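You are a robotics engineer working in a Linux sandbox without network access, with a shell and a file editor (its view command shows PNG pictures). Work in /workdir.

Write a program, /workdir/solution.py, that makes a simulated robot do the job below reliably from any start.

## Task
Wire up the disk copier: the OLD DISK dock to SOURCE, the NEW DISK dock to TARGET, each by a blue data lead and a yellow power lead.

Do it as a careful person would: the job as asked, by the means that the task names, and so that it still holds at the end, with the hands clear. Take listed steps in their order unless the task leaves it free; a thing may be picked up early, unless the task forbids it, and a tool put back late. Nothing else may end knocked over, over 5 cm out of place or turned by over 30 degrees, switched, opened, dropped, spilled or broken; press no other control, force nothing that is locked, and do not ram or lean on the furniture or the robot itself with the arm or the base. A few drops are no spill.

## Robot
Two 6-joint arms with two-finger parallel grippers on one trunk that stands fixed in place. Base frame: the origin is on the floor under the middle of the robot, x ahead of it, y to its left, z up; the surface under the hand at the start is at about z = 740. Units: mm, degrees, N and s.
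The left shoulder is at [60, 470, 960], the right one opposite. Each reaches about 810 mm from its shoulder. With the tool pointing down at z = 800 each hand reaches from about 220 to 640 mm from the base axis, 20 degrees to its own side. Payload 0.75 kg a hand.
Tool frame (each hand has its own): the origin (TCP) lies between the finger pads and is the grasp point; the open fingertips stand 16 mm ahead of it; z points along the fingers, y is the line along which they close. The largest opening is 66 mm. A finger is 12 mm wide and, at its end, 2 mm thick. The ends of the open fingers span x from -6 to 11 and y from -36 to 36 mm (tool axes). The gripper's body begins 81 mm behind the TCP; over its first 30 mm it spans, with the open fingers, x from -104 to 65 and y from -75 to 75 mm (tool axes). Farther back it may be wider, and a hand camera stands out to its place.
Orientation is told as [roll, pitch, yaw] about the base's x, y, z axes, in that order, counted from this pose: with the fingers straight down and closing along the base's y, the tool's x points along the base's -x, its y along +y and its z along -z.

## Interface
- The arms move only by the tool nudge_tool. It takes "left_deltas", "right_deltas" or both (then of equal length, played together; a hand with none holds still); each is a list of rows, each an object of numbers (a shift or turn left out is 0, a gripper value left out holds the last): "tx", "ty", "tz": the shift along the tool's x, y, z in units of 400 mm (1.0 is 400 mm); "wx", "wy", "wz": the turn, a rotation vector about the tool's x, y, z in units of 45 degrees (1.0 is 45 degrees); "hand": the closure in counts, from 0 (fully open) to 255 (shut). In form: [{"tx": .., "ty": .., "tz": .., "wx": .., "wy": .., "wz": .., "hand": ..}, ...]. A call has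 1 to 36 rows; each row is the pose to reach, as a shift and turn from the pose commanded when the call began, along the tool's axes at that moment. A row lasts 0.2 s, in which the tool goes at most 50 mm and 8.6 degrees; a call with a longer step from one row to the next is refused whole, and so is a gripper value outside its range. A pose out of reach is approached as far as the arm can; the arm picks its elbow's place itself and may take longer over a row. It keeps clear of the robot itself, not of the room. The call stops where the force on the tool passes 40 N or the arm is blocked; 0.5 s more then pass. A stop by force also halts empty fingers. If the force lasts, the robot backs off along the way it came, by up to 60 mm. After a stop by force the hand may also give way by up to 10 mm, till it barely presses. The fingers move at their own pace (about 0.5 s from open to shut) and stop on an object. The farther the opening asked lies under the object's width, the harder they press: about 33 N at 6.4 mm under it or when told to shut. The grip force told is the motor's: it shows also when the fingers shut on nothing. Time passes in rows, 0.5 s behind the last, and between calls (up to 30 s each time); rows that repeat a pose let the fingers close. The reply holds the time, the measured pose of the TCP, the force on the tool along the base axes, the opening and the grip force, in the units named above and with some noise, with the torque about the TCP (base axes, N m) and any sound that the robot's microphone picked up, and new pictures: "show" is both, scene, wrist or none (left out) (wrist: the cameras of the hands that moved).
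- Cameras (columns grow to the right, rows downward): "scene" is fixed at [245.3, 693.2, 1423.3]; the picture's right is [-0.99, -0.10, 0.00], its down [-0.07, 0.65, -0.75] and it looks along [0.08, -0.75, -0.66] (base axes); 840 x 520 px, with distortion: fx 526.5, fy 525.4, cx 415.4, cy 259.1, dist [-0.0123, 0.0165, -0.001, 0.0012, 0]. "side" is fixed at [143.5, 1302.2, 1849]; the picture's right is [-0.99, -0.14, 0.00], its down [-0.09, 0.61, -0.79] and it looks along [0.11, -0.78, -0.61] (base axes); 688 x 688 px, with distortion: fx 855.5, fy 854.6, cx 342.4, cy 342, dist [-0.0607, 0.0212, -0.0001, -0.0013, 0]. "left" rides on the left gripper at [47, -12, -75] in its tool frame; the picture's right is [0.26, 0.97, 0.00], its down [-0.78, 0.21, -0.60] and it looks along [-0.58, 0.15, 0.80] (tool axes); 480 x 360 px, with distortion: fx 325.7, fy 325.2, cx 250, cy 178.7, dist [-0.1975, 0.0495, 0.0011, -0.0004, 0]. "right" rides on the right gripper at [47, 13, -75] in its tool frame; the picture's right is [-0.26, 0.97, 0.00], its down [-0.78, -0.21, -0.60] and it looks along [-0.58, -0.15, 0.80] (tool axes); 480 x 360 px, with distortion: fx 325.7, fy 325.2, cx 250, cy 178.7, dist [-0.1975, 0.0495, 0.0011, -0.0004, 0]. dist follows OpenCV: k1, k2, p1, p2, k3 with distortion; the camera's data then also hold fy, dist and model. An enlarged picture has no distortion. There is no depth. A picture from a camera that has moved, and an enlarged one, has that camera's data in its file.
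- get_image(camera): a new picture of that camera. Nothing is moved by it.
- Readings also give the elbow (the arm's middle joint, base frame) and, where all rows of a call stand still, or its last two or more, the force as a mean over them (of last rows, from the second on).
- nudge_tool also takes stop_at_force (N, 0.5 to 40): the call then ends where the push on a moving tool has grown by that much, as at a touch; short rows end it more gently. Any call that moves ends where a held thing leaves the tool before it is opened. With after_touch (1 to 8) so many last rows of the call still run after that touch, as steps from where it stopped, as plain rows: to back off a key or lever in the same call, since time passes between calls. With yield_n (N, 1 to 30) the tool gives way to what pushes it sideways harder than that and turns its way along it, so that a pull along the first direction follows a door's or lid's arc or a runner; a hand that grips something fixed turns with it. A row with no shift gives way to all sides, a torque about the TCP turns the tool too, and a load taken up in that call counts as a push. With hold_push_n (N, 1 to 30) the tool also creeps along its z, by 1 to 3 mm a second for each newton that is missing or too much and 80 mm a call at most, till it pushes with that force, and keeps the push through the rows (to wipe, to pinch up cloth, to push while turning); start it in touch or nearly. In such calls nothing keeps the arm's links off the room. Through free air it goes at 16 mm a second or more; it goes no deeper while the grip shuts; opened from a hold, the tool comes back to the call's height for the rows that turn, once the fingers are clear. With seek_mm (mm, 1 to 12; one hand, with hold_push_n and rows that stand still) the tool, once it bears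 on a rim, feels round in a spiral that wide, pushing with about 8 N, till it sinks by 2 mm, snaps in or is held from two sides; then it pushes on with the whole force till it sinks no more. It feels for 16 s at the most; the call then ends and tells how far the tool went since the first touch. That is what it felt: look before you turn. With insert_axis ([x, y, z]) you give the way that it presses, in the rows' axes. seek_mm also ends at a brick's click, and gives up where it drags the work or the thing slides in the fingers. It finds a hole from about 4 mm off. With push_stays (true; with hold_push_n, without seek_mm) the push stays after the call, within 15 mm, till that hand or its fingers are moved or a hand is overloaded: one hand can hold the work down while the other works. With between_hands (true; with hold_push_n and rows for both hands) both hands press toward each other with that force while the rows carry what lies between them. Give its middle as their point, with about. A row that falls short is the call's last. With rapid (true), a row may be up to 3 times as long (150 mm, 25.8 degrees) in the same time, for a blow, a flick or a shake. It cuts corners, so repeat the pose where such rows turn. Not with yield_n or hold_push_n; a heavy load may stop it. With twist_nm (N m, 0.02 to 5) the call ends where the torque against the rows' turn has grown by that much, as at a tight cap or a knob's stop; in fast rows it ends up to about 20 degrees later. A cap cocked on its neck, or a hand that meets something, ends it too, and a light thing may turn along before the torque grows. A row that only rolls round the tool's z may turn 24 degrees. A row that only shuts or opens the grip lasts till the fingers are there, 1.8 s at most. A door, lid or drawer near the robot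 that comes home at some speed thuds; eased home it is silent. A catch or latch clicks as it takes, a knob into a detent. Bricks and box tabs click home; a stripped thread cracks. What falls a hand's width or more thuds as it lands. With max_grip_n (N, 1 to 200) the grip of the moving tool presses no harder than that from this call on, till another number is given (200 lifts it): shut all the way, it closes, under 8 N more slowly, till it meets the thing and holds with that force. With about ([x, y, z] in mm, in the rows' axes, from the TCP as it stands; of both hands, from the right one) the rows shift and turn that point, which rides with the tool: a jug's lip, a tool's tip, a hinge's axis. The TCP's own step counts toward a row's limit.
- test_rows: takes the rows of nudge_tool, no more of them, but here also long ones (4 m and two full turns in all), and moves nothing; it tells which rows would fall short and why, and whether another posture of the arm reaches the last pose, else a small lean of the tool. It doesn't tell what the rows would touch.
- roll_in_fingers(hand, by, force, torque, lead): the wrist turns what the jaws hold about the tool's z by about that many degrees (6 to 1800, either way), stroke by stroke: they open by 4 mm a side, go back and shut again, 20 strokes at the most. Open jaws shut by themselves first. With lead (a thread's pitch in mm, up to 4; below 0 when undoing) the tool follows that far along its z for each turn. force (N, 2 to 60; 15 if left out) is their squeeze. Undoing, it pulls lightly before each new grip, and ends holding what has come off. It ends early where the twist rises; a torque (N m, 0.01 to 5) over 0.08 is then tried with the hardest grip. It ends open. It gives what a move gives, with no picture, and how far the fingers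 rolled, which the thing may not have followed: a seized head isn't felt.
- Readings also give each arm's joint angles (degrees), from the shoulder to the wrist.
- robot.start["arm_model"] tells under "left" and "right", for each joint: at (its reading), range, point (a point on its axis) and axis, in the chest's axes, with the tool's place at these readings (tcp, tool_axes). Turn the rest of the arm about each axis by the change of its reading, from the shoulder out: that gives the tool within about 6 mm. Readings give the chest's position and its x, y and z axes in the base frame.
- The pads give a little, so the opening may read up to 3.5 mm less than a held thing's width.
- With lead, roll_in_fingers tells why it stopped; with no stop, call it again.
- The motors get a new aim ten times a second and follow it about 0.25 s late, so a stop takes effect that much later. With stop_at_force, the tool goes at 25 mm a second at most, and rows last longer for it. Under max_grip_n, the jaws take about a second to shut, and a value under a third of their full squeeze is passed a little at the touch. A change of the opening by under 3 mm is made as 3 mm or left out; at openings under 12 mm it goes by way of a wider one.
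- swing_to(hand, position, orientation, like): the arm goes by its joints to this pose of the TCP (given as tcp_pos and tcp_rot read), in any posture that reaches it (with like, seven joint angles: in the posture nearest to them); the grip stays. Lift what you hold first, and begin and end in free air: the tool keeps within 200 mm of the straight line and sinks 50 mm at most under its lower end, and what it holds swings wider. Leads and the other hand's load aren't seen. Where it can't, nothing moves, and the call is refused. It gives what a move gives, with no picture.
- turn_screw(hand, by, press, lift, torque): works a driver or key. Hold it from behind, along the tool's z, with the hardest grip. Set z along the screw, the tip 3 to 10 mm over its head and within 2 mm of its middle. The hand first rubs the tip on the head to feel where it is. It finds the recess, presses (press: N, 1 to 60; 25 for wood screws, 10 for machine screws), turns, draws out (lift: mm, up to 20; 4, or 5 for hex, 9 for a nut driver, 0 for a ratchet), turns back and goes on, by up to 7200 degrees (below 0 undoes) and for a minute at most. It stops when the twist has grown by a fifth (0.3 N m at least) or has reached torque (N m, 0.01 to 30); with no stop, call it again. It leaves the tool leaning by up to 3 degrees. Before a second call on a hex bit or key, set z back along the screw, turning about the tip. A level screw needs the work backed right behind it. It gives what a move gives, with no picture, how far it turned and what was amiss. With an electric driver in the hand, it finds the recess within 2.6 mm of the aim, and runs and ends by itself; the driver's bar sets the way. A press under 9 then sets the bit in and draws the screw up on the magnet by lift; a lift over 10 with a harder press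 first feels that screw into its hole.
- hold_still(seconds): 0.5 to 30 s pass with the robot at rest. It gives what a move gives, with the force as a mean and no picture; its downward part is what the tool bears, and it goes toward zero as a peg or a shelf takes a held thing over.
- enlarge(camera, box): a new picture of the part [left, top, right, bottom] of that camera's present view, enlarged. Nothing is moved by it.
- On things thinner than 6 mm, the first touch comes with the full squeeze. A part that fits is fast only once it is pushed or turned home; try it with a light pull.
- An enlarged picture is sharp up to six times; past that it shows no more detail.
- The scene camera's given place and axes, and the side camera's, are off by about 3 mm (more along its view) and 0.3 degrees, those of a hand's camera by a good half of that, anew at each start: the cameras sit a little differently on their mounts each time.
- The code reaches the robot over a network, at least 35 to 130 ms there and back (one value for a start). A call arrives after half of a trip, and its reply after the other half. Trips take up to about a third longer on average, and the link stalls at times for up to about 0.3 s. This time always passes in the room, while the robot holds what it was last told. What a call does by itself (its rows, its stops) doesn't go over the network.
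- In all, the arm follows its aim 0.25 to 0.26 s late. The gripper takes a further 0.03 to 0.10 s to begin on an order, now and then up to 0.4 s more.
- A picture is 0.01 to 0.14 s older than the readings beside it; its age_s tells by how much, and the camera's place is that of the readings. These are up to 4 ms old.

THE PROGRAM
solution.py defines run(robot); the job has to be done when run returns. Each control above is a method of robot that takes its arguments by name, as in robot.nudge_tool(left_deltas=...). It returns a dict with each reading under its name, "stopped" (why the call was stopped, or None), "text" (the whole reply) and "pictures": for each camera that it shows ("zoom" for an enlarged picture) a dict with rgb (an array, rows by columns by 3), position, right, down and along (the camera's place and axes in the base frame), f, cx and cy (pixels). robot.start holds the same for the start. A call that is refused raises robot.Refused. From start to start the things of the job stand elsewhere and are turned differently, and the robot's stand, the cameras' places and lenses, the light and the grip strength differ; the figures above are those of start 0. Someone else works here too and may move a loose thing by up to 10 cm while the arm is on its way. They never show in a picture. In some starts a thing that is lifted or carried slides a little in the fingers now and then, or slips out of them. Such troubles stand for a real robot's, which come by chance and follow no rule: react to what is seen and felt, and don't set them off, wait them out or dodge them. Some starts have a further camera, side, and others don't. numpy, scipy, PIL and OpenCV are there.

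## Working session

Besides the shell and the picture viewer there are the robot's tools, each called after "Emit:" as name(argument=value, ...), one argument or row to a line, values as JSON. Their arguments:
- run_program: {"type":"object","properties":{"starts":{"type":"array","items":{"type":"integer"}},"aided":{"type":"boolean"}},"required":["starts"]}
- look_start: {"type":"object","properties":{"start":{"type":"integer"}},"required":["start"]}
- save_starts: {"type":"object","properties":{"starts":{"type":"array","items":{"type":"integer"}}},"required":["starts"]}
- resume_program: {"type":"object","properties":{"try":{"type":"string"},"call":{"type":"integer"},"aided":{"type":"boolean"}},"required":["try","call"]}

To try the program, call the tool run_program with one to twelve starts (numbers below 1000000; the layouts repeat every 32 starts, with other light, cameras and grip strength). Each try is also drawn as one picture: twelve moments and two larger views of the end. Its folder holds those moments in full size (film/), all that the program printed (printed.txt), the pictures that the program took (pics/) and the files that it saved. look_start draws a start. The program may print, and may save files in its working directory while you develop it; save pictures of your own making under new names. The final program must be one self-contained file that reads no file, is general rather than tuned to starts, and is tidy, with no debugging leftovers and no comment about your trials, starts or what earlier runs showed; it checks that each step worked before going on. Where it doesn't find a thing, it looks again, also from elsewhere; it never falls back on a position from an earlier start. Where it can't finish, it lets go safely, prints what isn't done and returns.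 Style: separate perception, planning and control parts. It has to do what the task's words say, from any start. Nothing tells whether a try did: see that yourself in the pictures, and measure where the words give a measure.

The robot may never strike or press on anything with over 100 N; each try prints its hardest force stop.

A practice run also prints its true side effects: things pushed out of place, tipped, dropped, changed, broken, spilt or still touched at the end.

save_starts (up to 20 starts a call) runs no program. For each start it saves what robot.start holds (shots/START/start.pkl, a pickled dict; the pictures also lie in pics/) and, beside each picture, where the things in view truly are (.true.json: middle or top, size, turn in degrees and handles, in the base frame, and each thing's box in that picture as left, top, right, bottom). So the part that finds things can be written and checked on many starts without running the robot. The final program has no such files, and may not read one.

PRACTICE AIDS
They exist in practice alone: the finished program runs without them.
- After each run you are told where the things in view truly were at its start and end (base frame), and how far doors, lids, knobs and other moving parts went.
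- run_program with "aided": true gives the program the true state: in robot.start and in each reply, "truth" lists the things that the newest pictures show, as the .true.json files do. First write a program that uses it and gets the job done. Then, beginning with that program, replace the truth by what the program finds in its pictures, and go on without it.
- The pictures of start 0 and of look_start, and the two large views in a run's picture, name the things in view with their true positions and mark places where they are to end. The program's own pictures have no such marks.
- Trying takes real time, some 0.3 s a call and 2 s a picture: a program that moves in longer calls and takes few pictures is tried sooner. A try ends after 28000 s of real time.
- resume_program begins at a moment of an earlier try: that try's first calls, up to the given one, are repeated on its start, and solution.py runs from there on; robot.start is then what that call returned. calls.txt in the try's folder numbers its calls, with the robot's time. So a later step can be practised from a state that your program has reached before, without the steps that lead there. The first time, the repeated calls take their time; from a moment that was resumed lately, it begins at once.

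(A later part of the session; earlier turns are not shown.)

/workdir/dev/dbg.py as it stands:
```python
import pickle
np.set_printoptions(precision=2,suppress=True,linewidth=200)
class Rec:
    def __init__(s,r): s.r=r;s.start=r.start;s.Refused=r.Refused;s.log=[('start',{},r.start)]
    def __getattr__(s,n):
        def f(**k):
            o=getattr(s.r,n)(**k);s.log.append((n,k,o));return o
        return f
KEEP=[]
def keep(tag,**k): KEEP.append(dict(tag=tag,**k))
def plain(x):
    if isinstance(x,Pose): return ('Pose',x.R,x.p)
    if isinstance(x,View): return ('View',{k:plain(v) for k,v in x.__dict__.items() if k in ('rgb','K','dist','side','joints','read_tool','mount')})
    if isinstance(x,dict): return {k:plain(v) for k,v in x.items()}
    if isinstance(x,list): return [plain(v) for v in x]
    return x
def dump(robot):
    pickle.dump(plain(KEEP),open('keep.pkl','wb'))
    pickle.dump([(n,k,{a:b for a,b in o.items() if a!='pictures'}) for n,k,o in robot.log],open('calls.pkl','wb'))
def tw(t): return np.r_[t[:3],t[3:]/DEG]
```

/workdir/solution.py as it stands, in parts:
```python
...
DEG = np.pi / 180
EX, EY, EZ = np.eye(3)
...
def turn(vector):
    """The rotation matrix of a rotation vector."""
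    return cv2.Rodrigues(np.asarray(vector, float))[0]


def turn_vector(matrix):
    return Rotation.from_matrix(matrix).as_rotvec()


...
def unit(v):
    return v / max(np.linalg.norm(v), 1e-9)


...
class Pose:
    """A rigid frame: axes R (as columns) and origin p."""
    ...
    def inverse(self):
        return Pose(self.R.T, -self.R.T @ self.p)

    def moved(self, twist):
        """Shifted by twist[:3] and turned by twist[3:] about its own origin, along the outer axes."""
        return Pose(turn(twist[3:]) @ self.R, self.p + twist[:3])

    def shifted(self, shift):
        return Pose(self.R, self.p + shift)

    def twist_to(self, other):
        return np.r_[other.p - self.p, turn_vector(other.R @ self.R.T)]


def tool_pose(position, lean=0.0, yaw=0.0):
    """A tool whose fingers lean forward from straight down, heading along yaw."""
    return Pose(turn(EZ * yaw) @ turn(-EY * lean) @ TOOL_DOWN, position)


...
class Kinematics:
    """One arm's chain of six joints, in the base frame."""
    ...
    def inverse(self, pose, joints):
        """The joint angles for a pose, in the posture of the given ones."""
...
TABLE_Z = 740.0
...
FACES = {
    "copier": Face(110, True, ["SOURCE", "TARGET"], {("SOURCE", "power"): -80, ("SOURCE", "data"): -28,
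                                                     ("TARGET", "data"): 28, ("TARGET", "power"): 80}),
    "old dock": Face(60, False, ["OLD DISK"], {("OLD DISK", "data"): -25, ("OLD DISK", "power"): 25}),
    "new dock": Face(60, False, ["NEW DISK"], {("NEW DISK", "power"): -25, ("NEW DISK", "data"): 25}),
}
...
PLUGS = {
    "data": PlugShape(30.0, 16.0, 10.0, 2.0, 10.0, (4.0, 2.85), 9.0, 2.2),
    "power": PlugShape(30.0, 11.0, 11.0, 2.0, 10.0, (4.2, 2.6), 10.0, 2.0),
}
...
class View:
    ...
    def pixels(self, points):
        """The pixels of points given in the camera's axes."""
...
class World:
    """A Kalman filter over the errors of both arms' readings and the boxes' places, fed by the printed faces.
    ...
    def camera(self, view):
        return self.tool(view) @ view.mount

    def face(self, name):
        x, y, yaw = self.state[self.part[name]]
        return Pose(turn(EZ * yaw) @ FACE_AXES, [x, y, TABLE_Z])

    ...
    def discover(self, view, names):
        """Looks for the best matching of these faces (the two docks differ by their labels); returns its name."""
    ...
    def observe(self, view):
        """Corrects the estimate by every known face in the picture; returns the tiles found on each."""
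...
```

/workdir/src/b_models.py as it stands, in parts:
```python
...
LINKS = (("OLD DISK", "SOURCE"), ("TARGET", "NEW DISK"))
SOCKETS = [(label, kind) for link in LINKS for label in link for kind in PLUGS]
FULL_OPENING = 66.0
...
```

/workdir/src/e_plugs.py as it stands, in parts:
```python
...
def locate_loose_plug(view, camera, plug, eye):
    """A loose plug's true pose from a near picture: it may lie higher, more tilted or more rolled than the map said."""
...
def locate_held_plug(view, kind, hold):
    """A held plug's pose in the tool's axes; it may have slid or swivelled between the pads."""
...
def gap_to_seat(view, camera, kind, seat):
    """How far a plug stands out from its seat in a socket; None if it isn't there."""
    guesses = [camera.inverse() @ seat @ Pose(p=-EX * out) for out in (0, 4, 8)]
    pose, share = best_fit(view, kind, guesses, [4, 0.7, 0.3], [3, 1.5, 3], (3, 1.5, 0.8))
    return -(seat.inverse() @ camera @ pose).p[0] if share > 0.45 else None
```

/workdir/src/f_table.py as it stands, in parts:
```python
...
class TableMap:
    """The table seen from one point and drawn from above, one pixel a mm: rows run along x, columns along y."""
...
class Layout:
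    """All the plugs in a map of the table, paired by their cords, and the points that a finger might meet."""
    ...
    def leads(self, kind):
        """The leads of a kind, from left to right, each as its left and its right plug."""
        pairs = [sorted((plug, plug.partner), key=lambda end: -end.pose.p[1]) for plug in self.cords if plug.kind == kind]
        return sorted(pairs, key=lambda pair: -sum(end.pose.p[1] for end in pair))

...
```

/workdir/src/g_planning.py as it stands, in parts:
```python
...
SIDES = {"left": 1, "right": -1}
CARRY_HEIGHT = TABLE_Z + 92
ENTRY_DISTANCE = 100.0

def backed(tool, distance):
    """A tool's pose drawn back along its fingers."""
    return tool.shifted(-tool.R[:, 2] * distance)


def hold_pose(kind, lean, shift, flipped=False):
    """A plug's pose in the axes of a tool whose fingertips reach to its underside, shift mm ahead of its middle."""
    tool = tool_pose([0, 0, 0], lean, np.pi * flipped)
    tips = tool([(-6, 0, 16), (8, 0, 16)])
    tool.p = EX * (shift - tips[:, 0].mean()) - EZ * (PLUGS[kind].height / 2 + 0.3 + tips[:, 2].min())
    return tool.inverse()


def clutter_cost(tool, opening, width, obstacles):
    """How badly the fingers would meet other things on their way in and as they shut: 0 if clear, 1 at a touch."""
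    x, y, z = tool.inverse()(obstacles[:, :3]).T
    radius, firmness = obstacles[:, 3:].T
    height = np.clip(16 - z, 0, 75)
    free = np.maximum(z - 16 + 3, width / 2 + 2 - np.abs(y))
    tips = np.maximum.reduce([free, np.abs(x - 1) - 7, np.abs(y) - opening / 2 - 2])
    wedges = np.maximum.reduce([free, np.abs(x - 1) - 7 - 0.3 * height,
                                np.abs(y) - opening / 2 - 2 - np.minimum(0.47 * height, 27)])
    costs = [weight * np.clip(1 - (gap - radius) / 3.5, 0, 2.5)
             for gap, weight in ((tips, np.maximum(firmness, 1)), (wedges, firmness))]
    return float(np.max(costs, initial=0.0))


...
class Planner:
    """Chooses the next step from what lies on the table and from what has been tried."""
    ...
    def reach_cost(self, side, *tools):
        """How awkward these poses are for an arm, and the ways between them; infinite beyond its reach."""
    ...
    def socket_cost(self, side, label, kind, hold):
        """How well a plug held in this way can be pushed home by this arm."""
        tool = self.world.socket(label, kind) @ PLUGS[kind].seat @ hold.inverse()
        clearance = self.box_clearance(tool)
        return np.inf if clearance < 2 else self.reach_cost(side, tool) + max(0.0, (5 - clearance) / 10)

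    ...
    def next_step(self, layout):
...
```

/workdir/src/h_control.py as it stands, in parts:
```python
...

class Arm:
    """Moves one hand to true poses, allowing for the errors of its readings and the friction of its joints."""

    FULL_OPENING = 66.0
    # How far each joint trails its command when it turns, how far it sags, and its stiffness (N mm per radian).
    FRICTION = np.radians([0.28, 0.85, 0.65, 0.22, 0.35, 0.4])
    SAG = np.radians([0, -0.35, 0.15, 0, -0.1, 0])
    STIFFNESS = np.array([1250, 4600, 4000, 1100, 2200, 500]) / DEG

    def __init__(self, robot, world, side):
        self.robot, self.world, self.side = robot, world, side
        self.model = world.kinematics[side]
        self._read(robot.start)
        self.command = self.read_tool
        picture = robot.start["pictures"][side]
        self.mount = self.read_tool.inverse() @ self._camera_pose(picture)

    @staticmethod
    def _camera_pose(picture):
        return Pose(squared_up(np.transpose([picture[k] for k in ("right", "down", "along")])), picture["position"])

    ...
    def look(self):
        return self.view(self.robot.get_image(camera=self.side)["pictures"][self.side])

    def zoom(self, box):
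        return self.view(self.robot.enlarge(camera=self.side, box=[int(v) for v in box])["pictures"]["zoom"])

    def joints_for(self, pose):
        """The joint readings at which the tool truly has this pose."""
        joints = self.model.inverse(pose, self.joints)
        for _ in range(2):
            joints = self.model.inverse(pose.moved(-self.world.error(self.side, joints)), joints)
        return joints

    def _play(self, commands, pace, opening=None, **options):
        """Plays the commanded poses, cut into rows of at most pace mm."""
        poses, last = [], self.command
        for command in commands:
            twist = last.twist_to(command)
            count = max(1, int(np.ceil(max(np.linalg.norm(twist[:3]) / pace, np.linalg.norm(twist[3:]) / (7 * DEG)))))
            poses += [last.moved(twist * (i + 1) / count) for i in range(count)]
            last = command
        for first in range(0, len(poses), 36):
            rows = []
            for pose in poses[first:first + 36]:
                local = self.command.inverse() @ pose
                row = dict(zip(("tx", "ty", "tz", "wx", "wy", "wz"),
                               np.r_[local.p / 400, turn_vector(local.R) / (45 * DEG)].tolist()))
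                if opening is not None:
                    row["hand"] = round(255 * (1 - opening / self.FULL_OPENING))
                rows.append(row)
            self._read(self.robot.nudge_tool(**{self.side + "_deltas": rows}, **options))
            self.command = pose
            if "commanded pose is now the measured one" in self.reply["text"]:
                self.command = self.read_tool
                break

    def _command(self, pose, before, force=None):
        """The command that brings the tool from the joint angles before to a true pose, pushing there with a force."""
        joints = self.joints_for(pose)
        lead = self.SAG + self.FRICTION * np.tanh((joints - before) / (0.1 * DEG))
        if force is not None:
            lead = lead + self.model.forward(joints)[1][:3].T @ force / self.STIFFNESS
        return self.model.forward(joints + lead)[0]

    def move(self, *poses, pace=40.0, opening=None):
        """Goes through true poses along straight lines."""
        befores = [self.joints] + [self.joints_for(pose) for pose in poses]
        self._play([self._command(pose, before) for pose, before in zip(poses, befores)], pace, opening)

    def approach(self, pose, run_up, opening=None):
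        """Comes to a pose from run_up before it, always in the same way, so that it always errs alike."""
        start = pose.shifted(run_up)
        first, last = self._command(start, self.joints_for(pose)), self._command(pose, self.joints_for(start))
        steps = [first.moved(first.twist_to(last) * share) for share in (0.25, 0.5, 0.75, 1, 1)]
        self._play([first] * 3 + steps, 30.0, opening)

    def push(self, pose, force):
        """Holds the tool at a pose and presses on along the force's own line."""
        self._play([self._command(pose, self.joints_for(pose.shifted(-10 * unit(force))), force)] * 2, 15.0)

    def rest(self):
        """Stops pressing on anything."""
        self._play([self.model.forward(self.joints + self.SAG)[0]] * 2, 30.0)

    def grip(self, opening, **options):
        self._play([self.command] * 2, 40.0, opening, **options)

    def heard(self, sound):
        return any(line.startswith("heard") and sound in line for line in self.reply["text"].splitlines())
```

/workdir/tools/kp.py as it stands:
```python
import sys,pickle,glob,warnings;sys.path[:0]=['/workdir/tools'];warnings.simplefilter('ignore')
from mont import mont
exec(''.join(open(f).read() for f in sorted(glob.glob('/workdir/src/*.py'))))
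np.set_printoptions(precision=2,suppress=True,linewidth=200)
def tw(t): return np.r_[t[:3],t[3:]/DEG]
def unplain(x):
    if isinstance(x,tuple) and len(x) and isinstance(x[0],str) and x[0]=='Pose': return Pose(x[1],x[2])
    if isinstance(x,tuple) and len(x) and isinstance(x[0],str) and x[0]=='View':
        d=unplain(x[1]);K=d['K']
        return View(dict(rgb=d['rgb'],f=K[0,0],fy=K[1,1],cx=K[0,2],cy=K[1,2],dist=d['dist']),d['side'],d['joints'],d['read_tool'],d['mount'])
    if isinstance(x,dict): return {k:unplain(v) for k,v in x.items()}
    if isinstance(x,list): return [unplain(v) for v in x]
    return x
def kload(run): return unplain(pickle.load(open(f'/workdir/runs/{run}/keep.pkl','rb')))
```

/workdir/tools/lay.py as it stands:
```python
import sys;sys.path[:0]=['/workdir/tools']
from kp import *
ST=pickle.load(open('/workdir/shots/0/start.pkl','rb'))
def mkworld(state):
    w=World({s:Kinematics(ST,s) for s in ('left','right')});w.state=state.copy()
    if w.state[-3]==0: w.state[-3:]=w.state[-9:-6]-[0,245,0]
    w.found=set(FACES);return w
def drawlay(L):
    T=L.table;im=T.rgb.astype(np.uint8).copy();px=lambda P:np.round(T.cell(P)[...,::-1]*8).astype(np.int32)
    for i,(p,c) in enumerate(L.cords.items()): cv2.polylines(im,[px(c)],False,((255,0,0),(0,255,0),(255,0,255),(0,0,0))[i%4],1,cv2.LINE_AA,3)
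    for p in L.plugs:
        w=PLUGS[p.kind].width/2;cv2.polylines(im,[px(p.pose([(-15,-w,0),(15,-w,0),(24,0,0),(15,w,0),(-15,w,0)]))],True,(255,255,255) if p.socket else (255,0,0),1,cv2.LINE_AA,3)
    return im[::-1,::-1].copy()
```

```bash
cd /workdir; rm -rf .git; python3 - <<'E'
s=open('src/g_planning.py').read()
s=s.replace("PLUGS[kind].height / 2 + 0.3 + tips","PLUGS[kind].height / 2 - 0.4 + tips")
s=s.replace("CARRY_HEIGHT = TABLE_Z + 92\n","")
s=s.replace('''def clutter_cost(''','''def unrolled(pose):
    """A plug's pose with its y level."""
    across = unit(np.cross(EZ, pose.R[:, 0]))
    return Pose(np.c_[pose.R[:, 0], across, np.cross(pose.R[:, 0], across)], pose.p)


def pinched(hold):
    """A plug's pose in the tool's axes once the pads have centred and squared it."""
    along, across = unit(hold.R[:, 0] * [1, 0, 1]), EY * np.sign(hold.R[1, 1])
    return Pose(np.c_[along, across, np.cross(along, across)], hold.p * [1, 0, 1])


def clutter_cost(''')
open('src/g_planning.py','w').write(s)
s=open('src/h_control.py').read()
s=s.replace('''    FULL_OPENING = 66.0
''','').replace('self.FULL_OPENING','FULL_OPENING')
s=s.replace('''class Arm:''','''class Setback(Exception):
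    """A step that didn't work out; the robot lets go, looks again and plans anew."""


class Arm:''')
i=s.index('    def zoom(self');j=s.index('    def joints_for')
s=s[:i]+'''    def zoom(self, point, radius):
        """An enlarged picture round a point given in the tool's axes."""
        seen = self.mount.inverse()(point)
        half = np.clip(radius * self.lens.K[0, 0] / np.linalg.norm(seen), 30, 170) * np.array([4 / 3, 1])
        middle = np.clip(self.lens.pixels(seen), half, [self.lens.width, self.lens.height] - half)
        box = [int(edge) for edge in (*(middle - half), *(middle + half))]
        return self.view(self.robot.enlarge(camera=self.side, box=box)["pictures"]["zoom"])

'''+s[j:]
s=s.replace('''self._camera_pose(picture)

''','''self._camera_pose(picture)
        self.lens = self.view(picture)

''',1)
s=s.replace('''            if "commanded pose is now the measured one" in self.reply["text"]:
                self.command = self.read_tool
                break
''','''            if self.reply["stopped"]:
                self.command = self.read_tool
                return False
        return True
''')
s=s.replace('''        """Plays the commanded poses, cut into rows of at most pace mm."""''','''        """Plays the commanded poses, cut into rows of at most pace mm; tells whether they ran to their end."""''')
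s=s.replace('''        self._play([self._command(pose, before) for pose, before in zip(poses, befores)], pace, opening)
''','''        if not self._play([self._command(pose, before) for pose, before in zip(poses, befores)], pace, opening):
            raise Setback(self.reply["stopped"])
''')
s=s.replace('''    def push(self''','''    def rehearse(self, pose, run_up, tolerance, tries, opening=None):
        """Repeats an approach until it ends near enough; returns the twist that makes up for its error."""
        trim = np.zeros(6)
        for attempt in range(tries):
            self.approach(pose.moved(trim), run_up, opening)
            error = pose.twist_to(self.tool)
            if self.reply["stopped"] or np.linalg.norm(error[:3]) > 15:
                raise Setback("the hand is held back")
            trim -= error * (0.7 if attempt else 1.0)
            if np.linalg.norm(np.cross(error[:3], unit(run_up))) < tolerance:
                break
        return trim

    def push(self''')
s=s.replace('''    def grip(self, opening, **options):
        self._play([self.command] * 2, 40.0, opening, **options)
''','''    def grip(self, opening):
        self._play([self.command] * 2, 40.0, opening)
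''')
open('src/h_control.py','w').write(s)
E
cat > src/i_skills.py <<'E'
# ======================================================================================
# Control: handling one plug
# ======================================================================================

class Handler:
    """Takes one plug with one hand and plugs it in or lays it down, checking each stage."""

    RUN_UP = 16.0
    # Where to aim, across and up from the socket's middle, at each new touch.
    AIMS = [(0, 0), (0, 0), (0, 1.1), (0, -1.1), (1.1, 0), (-1.1, 0), (1.3, 1.6), (-1.3, 1.6), (1.3, -1.6), (-1.3, -1.6)]
    # The rising push (N), and how deep the nose has to be after each (mm) if it has found the hole.
    PUSHES = [(4, 1.3), (9, 2.0), (14, 2.8), (18, 3.2), (22, 3.5), (26, 3.5), (30, 3.5), (33, 3.5)]
    HOME_GAP = 1.3

    def __init__(self, arm, planner, kind):
        self.arm, self.world, self.planner = arm, arm.world, planner
        self.kind, self.shape = kind, PLUGS[kind]
        self.hold = self.origin = None

    @property
    def holding(self):
        return self.hold is not None and -3.5 < self.arm.opening - self.shape.width < 1.5

    @property
    def tip(self):
        """The held plug's tip in the tool's axes."""
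        return self.hold @ Pose(p=self.shape.tip)

    def _measure_hold(self):
        if not self.holding:
            raise Setback("the plug has slipped out")
        hold = locate_held_plug(self.arm.zoom(self.hold(-3 * EX), 20), self.kind, self.hold)
        if hold is None:
            raise Setback("the plug sits askew in the fingers")
        self.hold = hold

    def _close_on(self, pose, hold, opening):
        tool = pose @ hold.inverse()
        run_up = -tool.R[:, 2] * self.RUN_UP
        trim = self.arm.rehearse(backed(tool, self.RUN_UP), run_up, 1.0 + (opening - self.shape.width) / 15, 4, opening)
        self.arm.approach(tool.moved(trim), run_up)
        if np.linalg.norm(self.arm.tool.p - tool.p) > 5.5:
            raise Setback("something is in the fingers' way")
        self.arm.grip(0)
        self.hold = pinched(self.arm.tool.inverse() @ pose)
        if not self.holding:
            self.release()
            raise Setback("the fingers didn't shut on the plug")

    def pick_up(self, step, eye):
        tool = step.plug.pose @ step.hold.inverse()
        self.arm.move(backed(tool, ENTRY_DISTANCE), opening=36)
        self.arm.move(backed(tool, 45), pace=25)
        view = self.arm.zoom(self.arm.tool.inverse()(step.plug.pose(-4 * EX)), 30)
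        pose = locate_loose_plug(view, self.world.camera(view), step.plug, eye)
        if pose is None:
            raise Setback("the plug isn't where it was")
        self.origin = step.plug.pose
        self._close_on(unrolled(pose), step.hold, step.opening)
        self.arm.move(backed(self.arm.tool, ENTRY_DISTANCE), pace=20)
        self._measure_hold()

    def release(self):
        self.hold = None
        self.arm.grip(max(self.arm.opening, self.shape.width) + 12)

    def lay_down(self, spot):
        tool = spot.shifted(EZ) @ self.hold.inverse()
        self.arm.move(backed(tool, ENTRY_DISTANCE), pace=25)
        self.arm.move(backed(tool, 20), pace=20)
        self.arm.move(tool.moved(-backed(tool, 20).twist_to(self.arm.tool)), pace=8)
        self.release()
        self.arm.move(backed(self.arm.tool, ENTRY_DISTANCE), pace=25)

    def _sight(self, label):
        """Finds the socket and the held plug anew; returns the tool's pose with the plug's tip at the mouth."""
        self.world.observe(self.arm.look())
        self._measure_hold()
        if self.planner.socket_cost(self.arm.side, label, self.kind, self.hold) == np.inf:
            raise Setback("held like this, the plug can't go in")
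        return self.world.socket(label, self.kind) @ self.tip.inverse()

    def _depth(self, label):
        """Where the held plug's tip is, in the axes of a socket's mouth."""
        return (self.world.socket(label, self.kind).inverse() @ self.arm.tool)(self.tip.p)

    def _push_home(self, label, tool, pushes):
        """Pushes ever harder along the socket till the plug snaps in or bottoms out; false if it won't go on."""
        inward = self.world.socket(label, self.kind).R[:, 0]
        for force, least_depth in pushes:
            self.arm.push(tool.shifted(inward * max(self._depth(label)[0], 3)), inward * force)
            depth = self._depth(label)[0]
            if self.arm.heard("snap") or depth > self.shape.nose_length + 1.5:
                return True
            if depth < least_depth or not self.holding:
                return False
        return depth > self.shape.nose_length - 0.7

    def _withdraw(self, label):
        """Draws the held plug straight out of a socket."""
        socket = self.world.socket(label, self.kind)
        self.arm.rest()
        for force in (6, 12, 17, 22, 26, 30):
            if self._depth(label)[0] > 2.5 and self.holding:
                self.arm.push(self.arm.tool, -socket.R[:, 0] * force)
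        self.arm.rest()
        if self._depth(label)[0] > 2.5:
            self.release()
            raise Setback("the plug is stuck in the socket")

    def plug_in(self, label):
        socket = self.world.socket(label, self.kind)
        inward, run_up = socket.R[:, 0], -socket.R[:, 0] * self.RUN_UP
        tool = socket @ self.tip.inverse()
        self.arm.move(tool.shifted(38 * EZ - 50 * inward), pace=25)
        self._measure_hold()
        self.arm.move((socket @ self.tip.inverse()).shifted(-26 * inward), pace=15)
        trim = self.arm.rehearse(self._sight(label).shifted(-7 * inward), run_up, 0.8, 5)
        for aim in self.AIMS:
            tool = self._sight(label).shifted(socket.R[:, 1:] @ aim)
            self.arm.approach(tool.shifted(3 * inward).moved(trim), run_up)
            miss = socket.R[:, 1:] @ (self._depth(label)[1:] - aim)
            if self._push_home(label, tool.moved(trim), self.PUSHES):
                return self._leave_in_socket()
            self._withdraw(label)
            trim[:3] -= 0.7 * miss
            self.arm.approach(tool.shifted(-7 * inward).moved(trim), run_up)
        raise Setback("the plug doesn't find the socket")

    def _leave_in_socket(self):
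        self.arm.rest()
        self.release()
        self.arm.move(backed(self.arm.tool, 45), pace=15)

    def _socket_hold(self, label):
        holds = [hold_pose(self.kind, lean, 0) for lean in Planner.SOCKET_LEANS]
        return min(holds, key=lambda hold: self.planner.socket_cost(self.arm.side, label, self.kind, hold))

    def gap(self, label):
        """Looks from near by how far a plug stands out of its socket; None if it isn't in it."""
        seat = self.world.socket(label, self.kind) @ self.shape.seat
        self.arm.move(backed(seat @ self._socket_hold(label).inverse(), 45), opening=FULL_OPENING)
        self.world.observe(self.arm.look())
        seat = self.world.socket(label, self.kind) @ self.shape.seat
        view = self.arm.zoom(self.arm.tool.inverse()(seat(-5 * EX)), 24)
        return gap_to_seat(view, self.world.camera(view), self.kind, seat)

    def make_sure(self, label):
        """Pushes a plug home again if it stands out; tells whether it is home now."""
        for attempt in range(3):
            gap = self.gap(label)
            if gap is None or gap < self.HOME_GAP or attempt == 2:
                return gap is not None and gap < self.HOME_GAP
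            socket = self.world.socket(label, self.kind)
            self._close_on(socket @ self.shape.seat @ Pose(p=-gap * EX), self._socket_hold(label), self.shape.width + 14)
            self._push_home(label, socket @ self.tip.inverse(), [(force, -5) for force, _ in self.PUSHES[2:]])
            self._leave_in_socket()

    def recover(self):
        """After a setback: puts a held plug back where it was taken, and draws the hand clear."""
        try:
            self.arm.rest()
            if self.holding and self.origin is not None:
                if self.arm.tool.p[2] < TABLE_Z + 90:
                    self.arm.move(self.arm.tool.shifted(-15 * EX), backed(self.arm.tool.shifted(-15 * EX), 45), pace=15)
                self.lay_down(self.origin)
        except Setback:
            self.arm.rest()
        self.release()
        rise = TABLE_Z + 110 - self.arm.tool.p[2]
        if rise > 0:
            self.arm.move(backed(self.arm.tool, rise), pace=20)


E
cat > src/j_job.py <<'E'
# ======================================================================================
# The job
# ======================================================================================

class Job:
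    """Finds the boxes, then looks, plans and moves one plug at a time until all four leads are home."""

    ROUNDS = 40
    # The places from which a hand looks over the table, for the left hand.
    EYES = [(280, 90, 1110), (330, 150, 1080), (240, 60, 1060)]

    def __init__(self, robot):
        self.robot = robot
        self.world = World({side: Kinematics(robot.start, side) for side in SIDES})
        self.arms = {side: Arm(robot, self.world, side) for side in SIDES}
        self.planner = Planner(self.world)
        self.parked = set()
        self.layout = None
        self.home = set()

    def park(self, side):
        arm = self.arms[side]
        if side not in self.parked:
            rise = [backed(arm.tool, 60)] if arm.tool.p[2] < TABLE_Z + 140 else []
            arm.move(*rise, tool_pose([300, 400 * SIDES[side], TABLE_Z + 280]), opening=FULL_OPENING)
            self.parked.add(side)

    def take_turn(self, side):
        """Gives one arm the table to itself."""
        self.park(next(other for other in SIDES if other != side))
        self.parked.discard(side)
        return self.arms[side]

    def _nearest_reachable(self, side, tool):
        """The pose, shifted toward the arm's own side as far as its reach needs."""
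        for shift in range(0, 200, 15):
            if self.planner.reach_cost(side, tool.shifted(EY * SIDES[side] * shift)) < 0.3:
                return tool.shifted(EY * SIDES[side] * shift)
        return tool

    def survey(self, side):
        """Finds the copier and the dock on this side by their print, and learns the arm's errors from them."""
        arm, sign, world = self.take_turn(side), SIDES[side], self.world
        names = []
        for faces, places in ((["old dock", "new dock"], (250, 340, 160)), (["copier"], (40, 130, -30))):
            for x, y in itertools.product((350, 300, 390), places):
                arm.move(self._nearest_reachable(side, tool_pose([x, sign * y, TABLE_Z + 150], 20 * DEG)))
                name = world.discover(arm.look(), faces)
                if name is not None:
                    names.append(name)
                    break
        for name in reversed(names):
            for offset, lean, yaw in (((-95, 45, 65), 25, -15), ((-110, 5, 105), 12, 20)):
                place = world.face(name).p + np.multiply(offset, [1, sign, 1])
                arm.move(self._nearest_reachable(side, tool_pose(place, lean * DEG, sign * yaw * DEG)))
                world.observe(arm.look())

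    def look_over_table(self, side, eye):
        arm, sign, views = self.take_turn(side), SIDES[side], []
        rise = [backed(arm.tool, 60)] if arm.tool.p[2] < TABLE_Z + 140 else []
        for swing in (28, 0, -28, -50):
            axes = turn(EX * sign * swing * DEG) @ tool_pose([0, 0, 0], -20 * DEG).R
            arm.move(*rise, Pose(axes, np.multiply(eye, [1, sign, 1]) - axes @ arm.mount.p), opening=FULL_OPENING)
            views.append(arm.look())
            rise = []
        table = TableMap(views, [self.world.camera(view) for view in views])
        self.layout = Layout(table, self.world, self.layout)
        self.home &= {(plug.socket, plug.kind) for plug in self.layout.plugs}

    def wired(self):
        """The links and kinds whose two sockets are seen to be joined by one lead."""
        return {(link, kind) for link in LINKS for kind in PLUGS for lead in self.layout.leads(kind)
                if {plug.socket for plug in lead} == set(link)}

    def carry_out(self, step):
        handler = Handler(self.take_turn(step.side), self.planner, step.plug.kind)
        try:
            handler.pick_up(step, self.layout.table.eye)
            if step.socket is None:
                self.planner.tried.append(step.spot @ step.hold.inverse())
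                handler.lay_down(step.spot)
            else:
                handler.plug_in(step.socket)
                if handler.make_sure(step.socket):
                    self.home.add((step.socket, step.plug.kind))
        except Setback as setback:
            print(f"Trying again: {setback}")
            self.planner.tried.append(step.plug.pose @ step.hold.inverse())
            handler.recover()

    def check_all(self):
        """Looks at each plug from near by, and pushes home any that stands out."""
        self.home = set()
        for label, kind in sorted(SOCKETS, key=lambda socket: self.world.socket(*socket).p[1]):
            side = "left" if self.world.socket(label, kind).p[1] > 0 else "right"
            handler = Handler(self.take_turn(side), self.planner, kind)
            try:
                if handler.make_sure(label):
                    self.home.add((label, kind))
            except Setback:
                handler.recover()
        return len(self.home) == len(SOCKETS)

    def work(self):
        for side in reversed(SIDES):
            self.survey(side)
        if len(self.world.found) < len(FACES):
            return
        fruitless = 0
        for _ in range(self.ROUNDS):
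            first_done = self.layout is not None and all((label, kind) in self.home for label in LINKS[0] for kind in PLUGS)
            side = list(SIDES)[(first_done + fruitless // 2) % 2]
            self.look_over_table(side, self.EYES[fruitless % len(self.EYES)])
            if len(self.wired()) == len(LINKS) * len(PLUGS) and self.check_all():
                return
            step = self.planner.next_step(self.layout)
            if step is None or (self.layout.doubt[step.plug.kind] and step.plug.partner.socket and fruitless < 2):
                fruitless += 1
                if fruitless > 5:
                    return
            else:
                fruitless = 0
                self.carry_out(step)

    def undone(self):
        wired = self.wired() if self.layout is not None else set()
        return [f"{kind} lead between {link[0]} and {link[1]}" for link in LINKS for kind in PLUGS
                if (link, kind) not in wired or any((label, kind) not in self.home for label in link)]


def run(robot):
    job = Job(robot)
    try:
        job.work()
    except (Setback, robot.Refused) as trouble:
        print(f"Stopping: {trouble}")
    for side in SIDES:
        job.park(side)
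    undone = job.undone()
    print("Not done: " + "; ".join(undone) if undone else "All four leads are plugged in.")
E
cat > dev/hooks.py <<'E'
import time as _time
LOG=open('log.txt','w');ROB=[None]
def log(*a): print(len(ROB[0].log)-1,*a,file=LOG,flush=True)
def extra(o): return [l for l in o['text'].split('\n') if not l.startswith(('left','right','chest','clock','stops so'))]
def hook(owner,name,after):
    f=owner[name] if isinstance(owner,dict) else getattr(owner,name)
    def g(*a,**k):
        r=f(*a,**k);after(r,*a,**k);return r
    if isinstance(owner,dict): owner[name]=g
    else: setattr(owner,name,g)
def ang(H): return np.round(turn_vector(H.R@turn(EY*np.pi))/DEG,1)
G=globals();SHARE=[0];SUM=[]
def _bf(r,*a,**k): SHARE[0]=round(r[1],2)
hook(G,'best_fit',_bf)
def _ll(r,v,cam,plug,eye):
    keep('loose',n=len(ROB[0].log)-1,view=v,cam=cam,kind=plug.kind,prior=plug.pose,eye=eye,pose=r);log('  loose',SHARE[0],r and r.p-plug.pose.p,r and turn_vector(plug.pose.R.T@r.R)/DEG)
hook(G,'locate_loose_plug',_ll)
def _lh(r,v,kind,hold):
    keep('held',n=len(ROB[0].log)-1,view=v,kind=kind,prior=hold,pose=r);log('  held',SHARE[0],r and r.p,r and ang(r))
hook(G,'locate_held_plug',_lh)
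def _gs(r,v,cam,kind,seat):
    keep('gap',n=len(ROB[0].log)-1,view=v,cam=cam,kind=kind,seat=seat,gap=r);log('  gap',SHARE[0],kind,r and round(r,2))
hook(G,'gap_to_seat',_gs)
hook(TableMap,'__init__',lambda r,s,views,cams:setattr(s,'src',(views,cams)))
def _ly(r,s,table,world,earlier=None):
    keep('map',n=len(ROB[0].log)-1,views=table.src[0],cams=table.src[1],state=world.state.copy())
    log('MAP',table.src[0][0].side,s.choices,len(s.strays),[(p.kind[0],int(p.pose.p[0]),int(p.pose.p[1]),round(p.heading/DEG),round(p.score,2)) for p in s.plugs if not p.socket])
hook(Layout,'__init__',_ly)
def _ns(r,s,lay):
    log('STEP',r and (round(r.cost,2),r.plug.kind,r.plug.pose.p.round(),r.side,r.socket or (r.spot.p.round(),round(np.arctan2(r.spot.R[1,0],r.spot.R[0,0])/DEG)),r.hold.p,ang(r.hold)[1],r.opening))
    SUM.append('-' if r is None else r.plug.kind[0]+(r.socket or 'move')[0])
hook(Planner,'next_step',_ns)
hook(World,'discover',lambda r,s,v,n:log('discover',v.side,r,r and s.face(r).p))
hook(World,'observe',lambda r,s,v:log('  obs',r,tw(s.error(v.side,v.joints))))
hook(Arm,'rehearse',lambda r,s,pose,*a,**k:log('  rehearsed',tw(pose.twist_to(s.tool))[:3],'trim',tw(r),'q',(s.joints/DEG).round()))
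hook(Arm,'grip',lambda r,s,o:o==0 and log('  grip',s.opening,s.reply[s.side+'_gripper_force'],s.force))
def _pl(r,s,*a,**k):
    if extra(s.reply): log('  !',extra(s.reply))
hook(Arm,'_play',_pl)
_ph=Handler._push_home
def _ph2(s,label,tool,pushes):
    tr=[s._depth(label).round(1).tolist()];p=s.arm.push
    def push(pose,F): p(pose,F);tr.append((round(np.linalg.norm(F)),round(s._depth(label)[0],1),round(-s.arm.force[0])))
    s.arm.push=push
    try: r=_ph(s,label,tool,pushes)
    finally: del s.arm.push
    log('  PUSH',s.arm.side,label,s.kind,r,str(tr).replace('np.float64',''),'end',s._depth(label),s.arm.force);SUM.append('' if r else 'x');return r
Handler._push_home=_ph2
_print=print
def print(*a,**k):
    if 'file' not in k: log('SAY',*a)
    _print(*a,**k)
_run=run
def run(robot):
    ROB[0]=robot=Rec(robot);t=_time.time()
    try: _run(robot)
    finally: dump(robot);_print(' '.join(filter(None,SUM)),'real %d s'%(_time.time()-t))
E
cat > build.sh <<'E'
cd /workdir; cat src/*.py dev/dbg.py dev/hooks.py "$@" > solution.py; python3 -m py_compile solution.py
E
sh build.sh
```

```text
(no output)
```

Emit:
run_program(
  starts=[0],
)

```text
start 0: the program ran to its end; ended at 475 s after 380 calls; force stops 0; side effects: none; picture: runs/012_start0/film.png
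truly, at the start (base frame, mm): blue data lead middle [314.0, -1.0, 744.0]; blue data plug middle [433.0, 28.0, 745.0], turned -108.0 degrees; blue data plug middle [395.0, -88.0, 745.0], turned -103.0 degrees; blue data lead middle [310.0, -107.0, 743.0]; blue data plug middle [405.0, -36.0, 745.0], turned -92.0 degrees; blue data plug middle [422.0, -165.0, 745.0], turned -87.0 degrees; yellow power lead middle [345.0, 232.0, 743.0]; yellow power plug middle [414.0, 332.0, 745.0], turned -64.0 degrees; yellow power plug middle [466.0, 224.0, 745.0], turned -64.0 degrees; yellow power lead middle [248.0, -289.0, 742.0]; yellow power plug middle [331.0, -200.0, 745.0], turned -73.0 degrees; yellow power plug middle [366.0, -315.0, 745.0], turned -73.0 degrees
truly, at the end (base frame, mm): blue data lead middle [407.0, 138.0, 776.0]; blue data plug middle [494.0, 260.0, 792.0], turned -89.0 degrees; blue data plug middle [494.0, 18.0, 793.0], turned -90.0 degrees; blue data lead middle [408.0, -160.0, 772.0]; blue data plug middle [494.0, -39.0, 792.0], turned -88.0 degrees; blue data plug middle [494.0, -280.0, 792.0], turned -90.0 degrees; yellow power lead middle [395.0, 139.0, 767.0]; yellow power plug middle [495.0, 210.0, 792.0], turned -90.0 degrees; yellow power plug middle [494.0, 70.0, 792.0], turned -90.0 degrees; yellow power lead middle [395.0, -160.0, 769.0]; yellow power plug middle [495.0, -90.0, 792.0], turned -90.0 degrees; yellow power plug middle [495.0, -230.0, 792.0], turned -90.0 degrees; cover screw middle [370.0, 515.0, 752.0], turned -90.0 degrees; cover screw middle [370.0, 545.0, 752.0], turned -90.0 degrees; vented base cover middle [210.0, 525.0, 747.0], turned -90.0 degrees; cover screw middle [370.0, 575.0, 752.0], turned -90.0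 degrees
Trying again: the hand is held back
All four leads are plugged in.
pS pO dO dS dS dT dN pT pN real 524 s
```

```bash
cd /workdir; mkdir -p bak; cp -r src bak/src012; grep -v -E 'obs|held' runs/012_start0/log.txt | cut -c1-250
```

```text
3 discover right new dock [ 507.15 -249.71  740.  ]
5 discover right copier [507.88  -7.6  740.  ]
16 discover left old dock [511.35 240.79 740.  ]
18 discover left copier [506.74 -11.25 740.  ]
34 MAP left {'data': ([59, 74, 223], [(26, 352), (32, 352)]), 'power': ([71, 137, 252], [(13, 356), (59, 344)])} 73 [('d', 391, -89, -15, 1.3), ('d', 401, -37, -5, 1.29), ('d', 417, -168, 0, 1.29), ('d', 430, 25, -20, 1.28), ('p', 465, 223, 25, 1.29)
34 STEP (np.float64(0.92), 'power', array([465., 223., 746.]), 'left', 'SOURCE', array([ 2.36,  0.  , 13.  ]), np.float64(25.0), 29.0)
37   loose 0.91 [ 0.4  -0.27 -0.07] [ 1.08 -1.32  0.58]
39   rehearsed [0.49 0.03 0.11] trim [-11.39   2.96   1.71   1.57   1.63  -0.29] q [ 41.  35. 101. -38.  39.  99.]
41   grip 9.9 33.4 [-4.2  3.1  4.6]
49   rehearsed [ 7.98  0.22 -0.39] trim [-7.98 -0.22  0.39  0.86  1.02 -0.56] q [ 49.  46.  72. -26.  47.  70.]
57   ! ['heard: snap']
57   PUSH left SOURCE power True [[2.6, 0.0, 0.5], (4, (3.2), 8), (9, (5.0), 9), (14, (6.3), 15), (18, (6.8), 20), (22, (10.6), 23)] end [10.56  0.05  0.26] [-23.    1.1  -1.4]
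63   gap 0.97 power -0.31
71 MAP left {'data': ([56, 98, 219], [(24, 352), (32, 352)]), 'power': ([71, 139, 253], [(8, 376), (57, 344)])} 67 [('d', 392, -89, -15, 1.29), ('d', 418, -167, 0, 1.29), ('d', 402, -36, -5, 1.29), ('d', 430, 26, -20, 1.28), ('p', 418, 329, 50, 1.28)
71 STEP (0.0, 'power', array([418., 329., 746.]), 'left', 'OLD DISK', array([ 2.36,  0.  , 13.  ]), np.float64(25.0), 29.0)
74   loose 0.99 [-1.6  -0.3  -0.31] [ 0.34 -1.09  1.7 ]
76   rehearsed [-0.15 -0.38  0.19] trim [-8.98  2.65  5.3   1.67  1.53 -0.4 ] q [ 35.  28. 117. -39.  42. 122.]
78   grip 9.8 33.3 [-6.7  2.8  9.7]
88   rehearsed [-0.59 -0.13  0.15] trim [-7.58 -0.07  1.95  1.35  1.13 -0.64] q [ 38.  30. 103. -30.  30.  65.]
95   ! ['heard: snap']
95   PUSH left OLD DISK power True [[2.7, 0.8, 0.2], (4, (3.4), 6), (9, (5.2), 10), (14, (6.6), 15), (18, (9.7), 14)] end [9.71 0.88 0.4 ] [-14.1  -1.4  -3.5]
101   gap 0.9 power -0.21
109 MAP left {'data': ([57, 101, 222], [(26, 352), (31, 352)]), 'power': ([68, 141, 252], [(10, 396), (52, 344)])} 75 [('d', 391, -88, -15, 1.3), ('d', 401, -36, -5, 1.29), ('d', 417, -167, 0, 1.29), ('d', 430, 26, -20, 1.27), ('p', 324, -200, 15, 1.
109 STEP (np.float64(1.62), 'data', array([431.,  26., 745.]), 'left', 'OLD DISK', array([ 2.57,  0.  , 13.46]), np.float64(25.0), 23.0)
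112   loose 1.0 [ 0.79  0.48 -0.46] [-0.18 -0.59  2.01]
114   rehearsed [-0.71 -0.91  0.13] trim [-13.11   0.53  -0.45   1.06   1.58  -0.64] q [ 55.  46.  79. -24.  37.  58.]
116   grip 14.7 33.2 [-3.8  4.7  4. ]
125   rehearsed [ 0.71  0.31 -0.53] trim [-8.03  0.04  3.41  1.29  1.04 -0.49] q [ 32.  26. 110. -30.  26.  60.]
134   ! ['heard: snap']
134   PUSH left OLD DISK data True [[1.3, -0.4, 0.3], (4, (2.3), 6), (9, (3.5), 7), (14, (4.2), 12), (18, (5.1), 17), (22, (6.8), 17), (26, (10.1), 24)] end [10.12  0.82 -0.08] [-23.5  -1.   -4.6]
140   gap 1.0 data -0.45
148 MAP left {'data': ([54, 108, 204], [(19, 384), (35, 348)]), 'power': ([88, 154, 260], [(28, 396), (60, 344)])} 76 [('d', 417, -165, 0, 1.29), ('d', 393, -63, -75, 1.29), ('d', 400, -27, 5, 1.23), ('p', 323, -199, 15, 1.19), ('p', 359, -312, 20, 1
148 STEP (0.0, 'data', array([394., -64., 745.]), 'left', 'SOURCE', array([ 2.57,  0.  , 13.46]), np.float64(25.0), 34.0)
151   loose 0.77 [-0.07 -0.61  1.68] [19.61  2.55  0.81]
163 MAP left {'data': ([54, 123, 205], [(21, 384), (34, 348)]), 'power': ([83, 154, 255], [(28, 396), (55, 344)])} 39 [('d', 418, -166, 0, 1.29), ('d', 393, -63, -75, 1.29), ('d', 400, -27, 5, 1.23), ('p', 323, -200, 15, 1.19), ('p', 359, -312, 20, 1
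163 STEP (np.float64(0.34), 'data', array([394., -64., 745.]), 'left', 'SOURCE', array([-2.41,  0.  , 15.78]), np.float64(25.0), 34.0)
166   loose 0.77 [ 0.14 -1.21  1.17] [19.57  2.31  0.77]
168   rehearsed [-0.87 -0.23  0.36] trim [-14.06  -0.03  -0.74   0.9    1.65  -0.43] q [ 55.  53.  63.  12.  43. -24.]
170   grip 14.7 32.4 [-2.9  4.5  1.1]
178   rehearsed [7.94 0.23 0.55] trim [-7.94 -0.23 -0.55  0.7   0.97 -0.43] q [ 54.  53.  59. -29.  52.  73.]
185   ! ['heard: snap']
185   PUSH left SOURCE data True [[1.4, -0.4, 0.2], (4, (1.6), 12), (9, (4.6), 11), (14, (6.9), 14), (18, (9.8), 19)] end [ 9.84  0.6  -0.09] [-18.6   1.2  -2.1]
191   gap 1.0 data -0.6
200 MAP right {'data': ([62, 219, 237], [(37, 408), (19, 352)]), 'power': ([67, 218, 240], [(49, 404), (18, 348)])} 52 [('d', 421, -167, 0, 1.29), ('d', 404, -27, 5, 1.28), ('p', 327, -202, 15, 1.29), ('p', 363, -317, 15, 1.26)]
200 STEP (np.float64(2.3), 'data', array([405., -27., 745.]), 'right', 'TARGET', array([ 2.57,  0.  , 13.46]), np.float64(25.0), 34.0)
203   loose 1.0 [-0.14  2.67 -0.66] [ 0.18 -0.93  1.35]
205   rehearsed [1.13 0.88 0.6 ] trim [-5.18  4.85 -1.83 -1.14  1.09  0.01] q [ 61.  46.  80. -31.  42.  73.]
207   grip 14.7 32.7 [-1.8 -4.4  1.3]
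216   rehearsed [-0.3  -0.46 -0.63] trim [-1.68  6.65 -0.05 -0.8   0.73 -0.11] q [ 53.  50.  65. -25.  52.  64.]
223   ! ['heard: snap']
223   PUSH right TARGET data True [[1.4, 1.2, 0.8], (4, (1.8), 9), (9, (5.1), 14), (14, (8.0), 15), (18, (10.2), 23)] end [10.2  -0.82  0.4 ] [-23.4  -2.    1.2]
229   gap 0.97 data -0.51
237 MAP right {'data': ([70, 226, 242], [(44, 408), (20, 372)]), 'power': ([70, 218, 243], [(51, 404), (18, 348)])} 47 [('d', 420, -167, -5, 1.29), ('p', 326, -202, 15, 1.3), ('p', 363, -317, 15, 1.26)]
237 STEP (np.float64(0.0), 'data', array([ 421., -168.,  745.]), 'right', 'NEW DISK', array([ 2.57,  0.  , 13.46]), np.float64(25.0), 34.0)
240   loose 1.0 [ 0.35  1.64 -0.54] [ 0.02 -0.77  1.69]
242   rehearsed [-0.49 -0.03  0.61] trim [-4.93  3.52  0.35 -1.56  1.04 -0.24] q [ 50.  32. 107. -41.  31.  85.]
244   grip 14.7 33.0 [-1.8 -3.6  1. ]
254   rehearsed [-0.25 -0.57  0.1 ] trim [-1.9   4.65  2.84 -1.59  0.72  0.12] q [ 30.  24. 114. -32.  22.  55.]
263   ! ['heard: snap']
263   PUSH right NEW DISK data True [[1.7, 0.7, -0.0], (4, (3.0), 8), (9, (3.5), 11), (14, (4.4), 14), (18, (6.3), 17), (22, (8.1), 20), (26, (10.1), 24)] end [10.15 -0.64 -0.04] [-24.3   1.7  -3.5]
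269   gap 1.0 data -0.32
277 MAP right {'data': ([72, 227, 245], [(45, 408), (21, 404)]), 'power': ([71, 218, 245], [(53, 404), (18, 348)])} 58 [('p', 327, -202, 15, 1.29), ('p', 362, -317, 15, 1.27)]
277 STEP (np.float64(2.5), 'power', array([ 328., -203.,  746.]), 'right', 'TARGET', array([ 2.36,  0.  , 13.  ]), np.float64(25.0), 29.0)
280   loose 1.0 [ 0.74  2.29 -0.55] [-0.59 -0.68  2.07]
282   rehearsed [ 0.78 -1.3   0.65] trim [-6.35  2.32  0.78 -1.71  1.53 -0.3 ] q [ 54.  20. 132. -66.  15.  96.]
284   grip 9.8 32.4 [-2.7 -2.   1.1]
293   rehearsed [ 0.28  0.6  -0.36] trim [-1.94  6.3   0.05 -0.84  0.84 -0.13] q [ 50.  42.  79. -26.  44.  64.]
299   ! ['heard: snap']
299   PUSH right TARGET power True [[1.9, -0.1, 0.4], (4, (3.7), 7), (9, (6.3), 12), (14, (10.8), 15)] end [10.78 -0.51  0.09] [-15.   -1.   -2.5]
305   gap 1.0 power -0.2
313 MAP right {'data': ([66, 226, 240], [(40, 408), (26, 404)]), 'power': ([71, 217, 252], [(55, 400), (11, 376)])} 28 [('p', 369, -311, -50, 1.29)]
313 STEP (np.float64(0.0), 'power', array([ 370., -311.,  746.]), 'right', 'NEW DISK', array([ 2.36,  0.  , 13.  ]), np.float64(25.0), 29.0)
316   loose 0.97 [-0.71 -0.   -0.36] [-0.47 -0.9   0.41]
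318   rehearsed [-1.73 -0.4  -0.28] trim [-3.95  3.8   4.02 -1.44  1.12 -0.33] q [ 44.  25. 123. -40.  40. 124.]
320   grip 9.8 32.6 [-4.  -1.7  4.2]
331   rehearsed [0.74 0.59 0.35] trim [-1.83  5.18  1.9  -1.38  0.83 -0.13] q [ 37.  28. 108. -33.  27.  61.]
340   ! ['heard: snap']
340   PUSH right NEW DISK power True [[2.0, 0.2, 0.3], (4, (3.1), 8), (9, (4.1), 10), (14, (5.5), 16), (18, (6.5), 20), (22, (9.3), 20), (26, (11.0), 29)] end [11.   -0.63  0.35] [-29.   -0.7   1.2]
346   gap 0.89 power 0.15
354 MAP right {'data': ([82, 239, 242], [(42, 408), (39, 404)]), 'power': ([77, 220, 257], [(57, 400), (14, 396)])} 57 []
357   gap 1.0 data -0.0
360   gap 0.92 power 0.31
363   gap 0.99 power 0.14
366   gap 0.98 data 0.26
370   gap 1.0 data -0.34
373   gap 1.0 power 0.38
376   gap 0.88 power -0.07
379   gap 1.0 data -0.27
380 SAY All four leads are plugged in.
```

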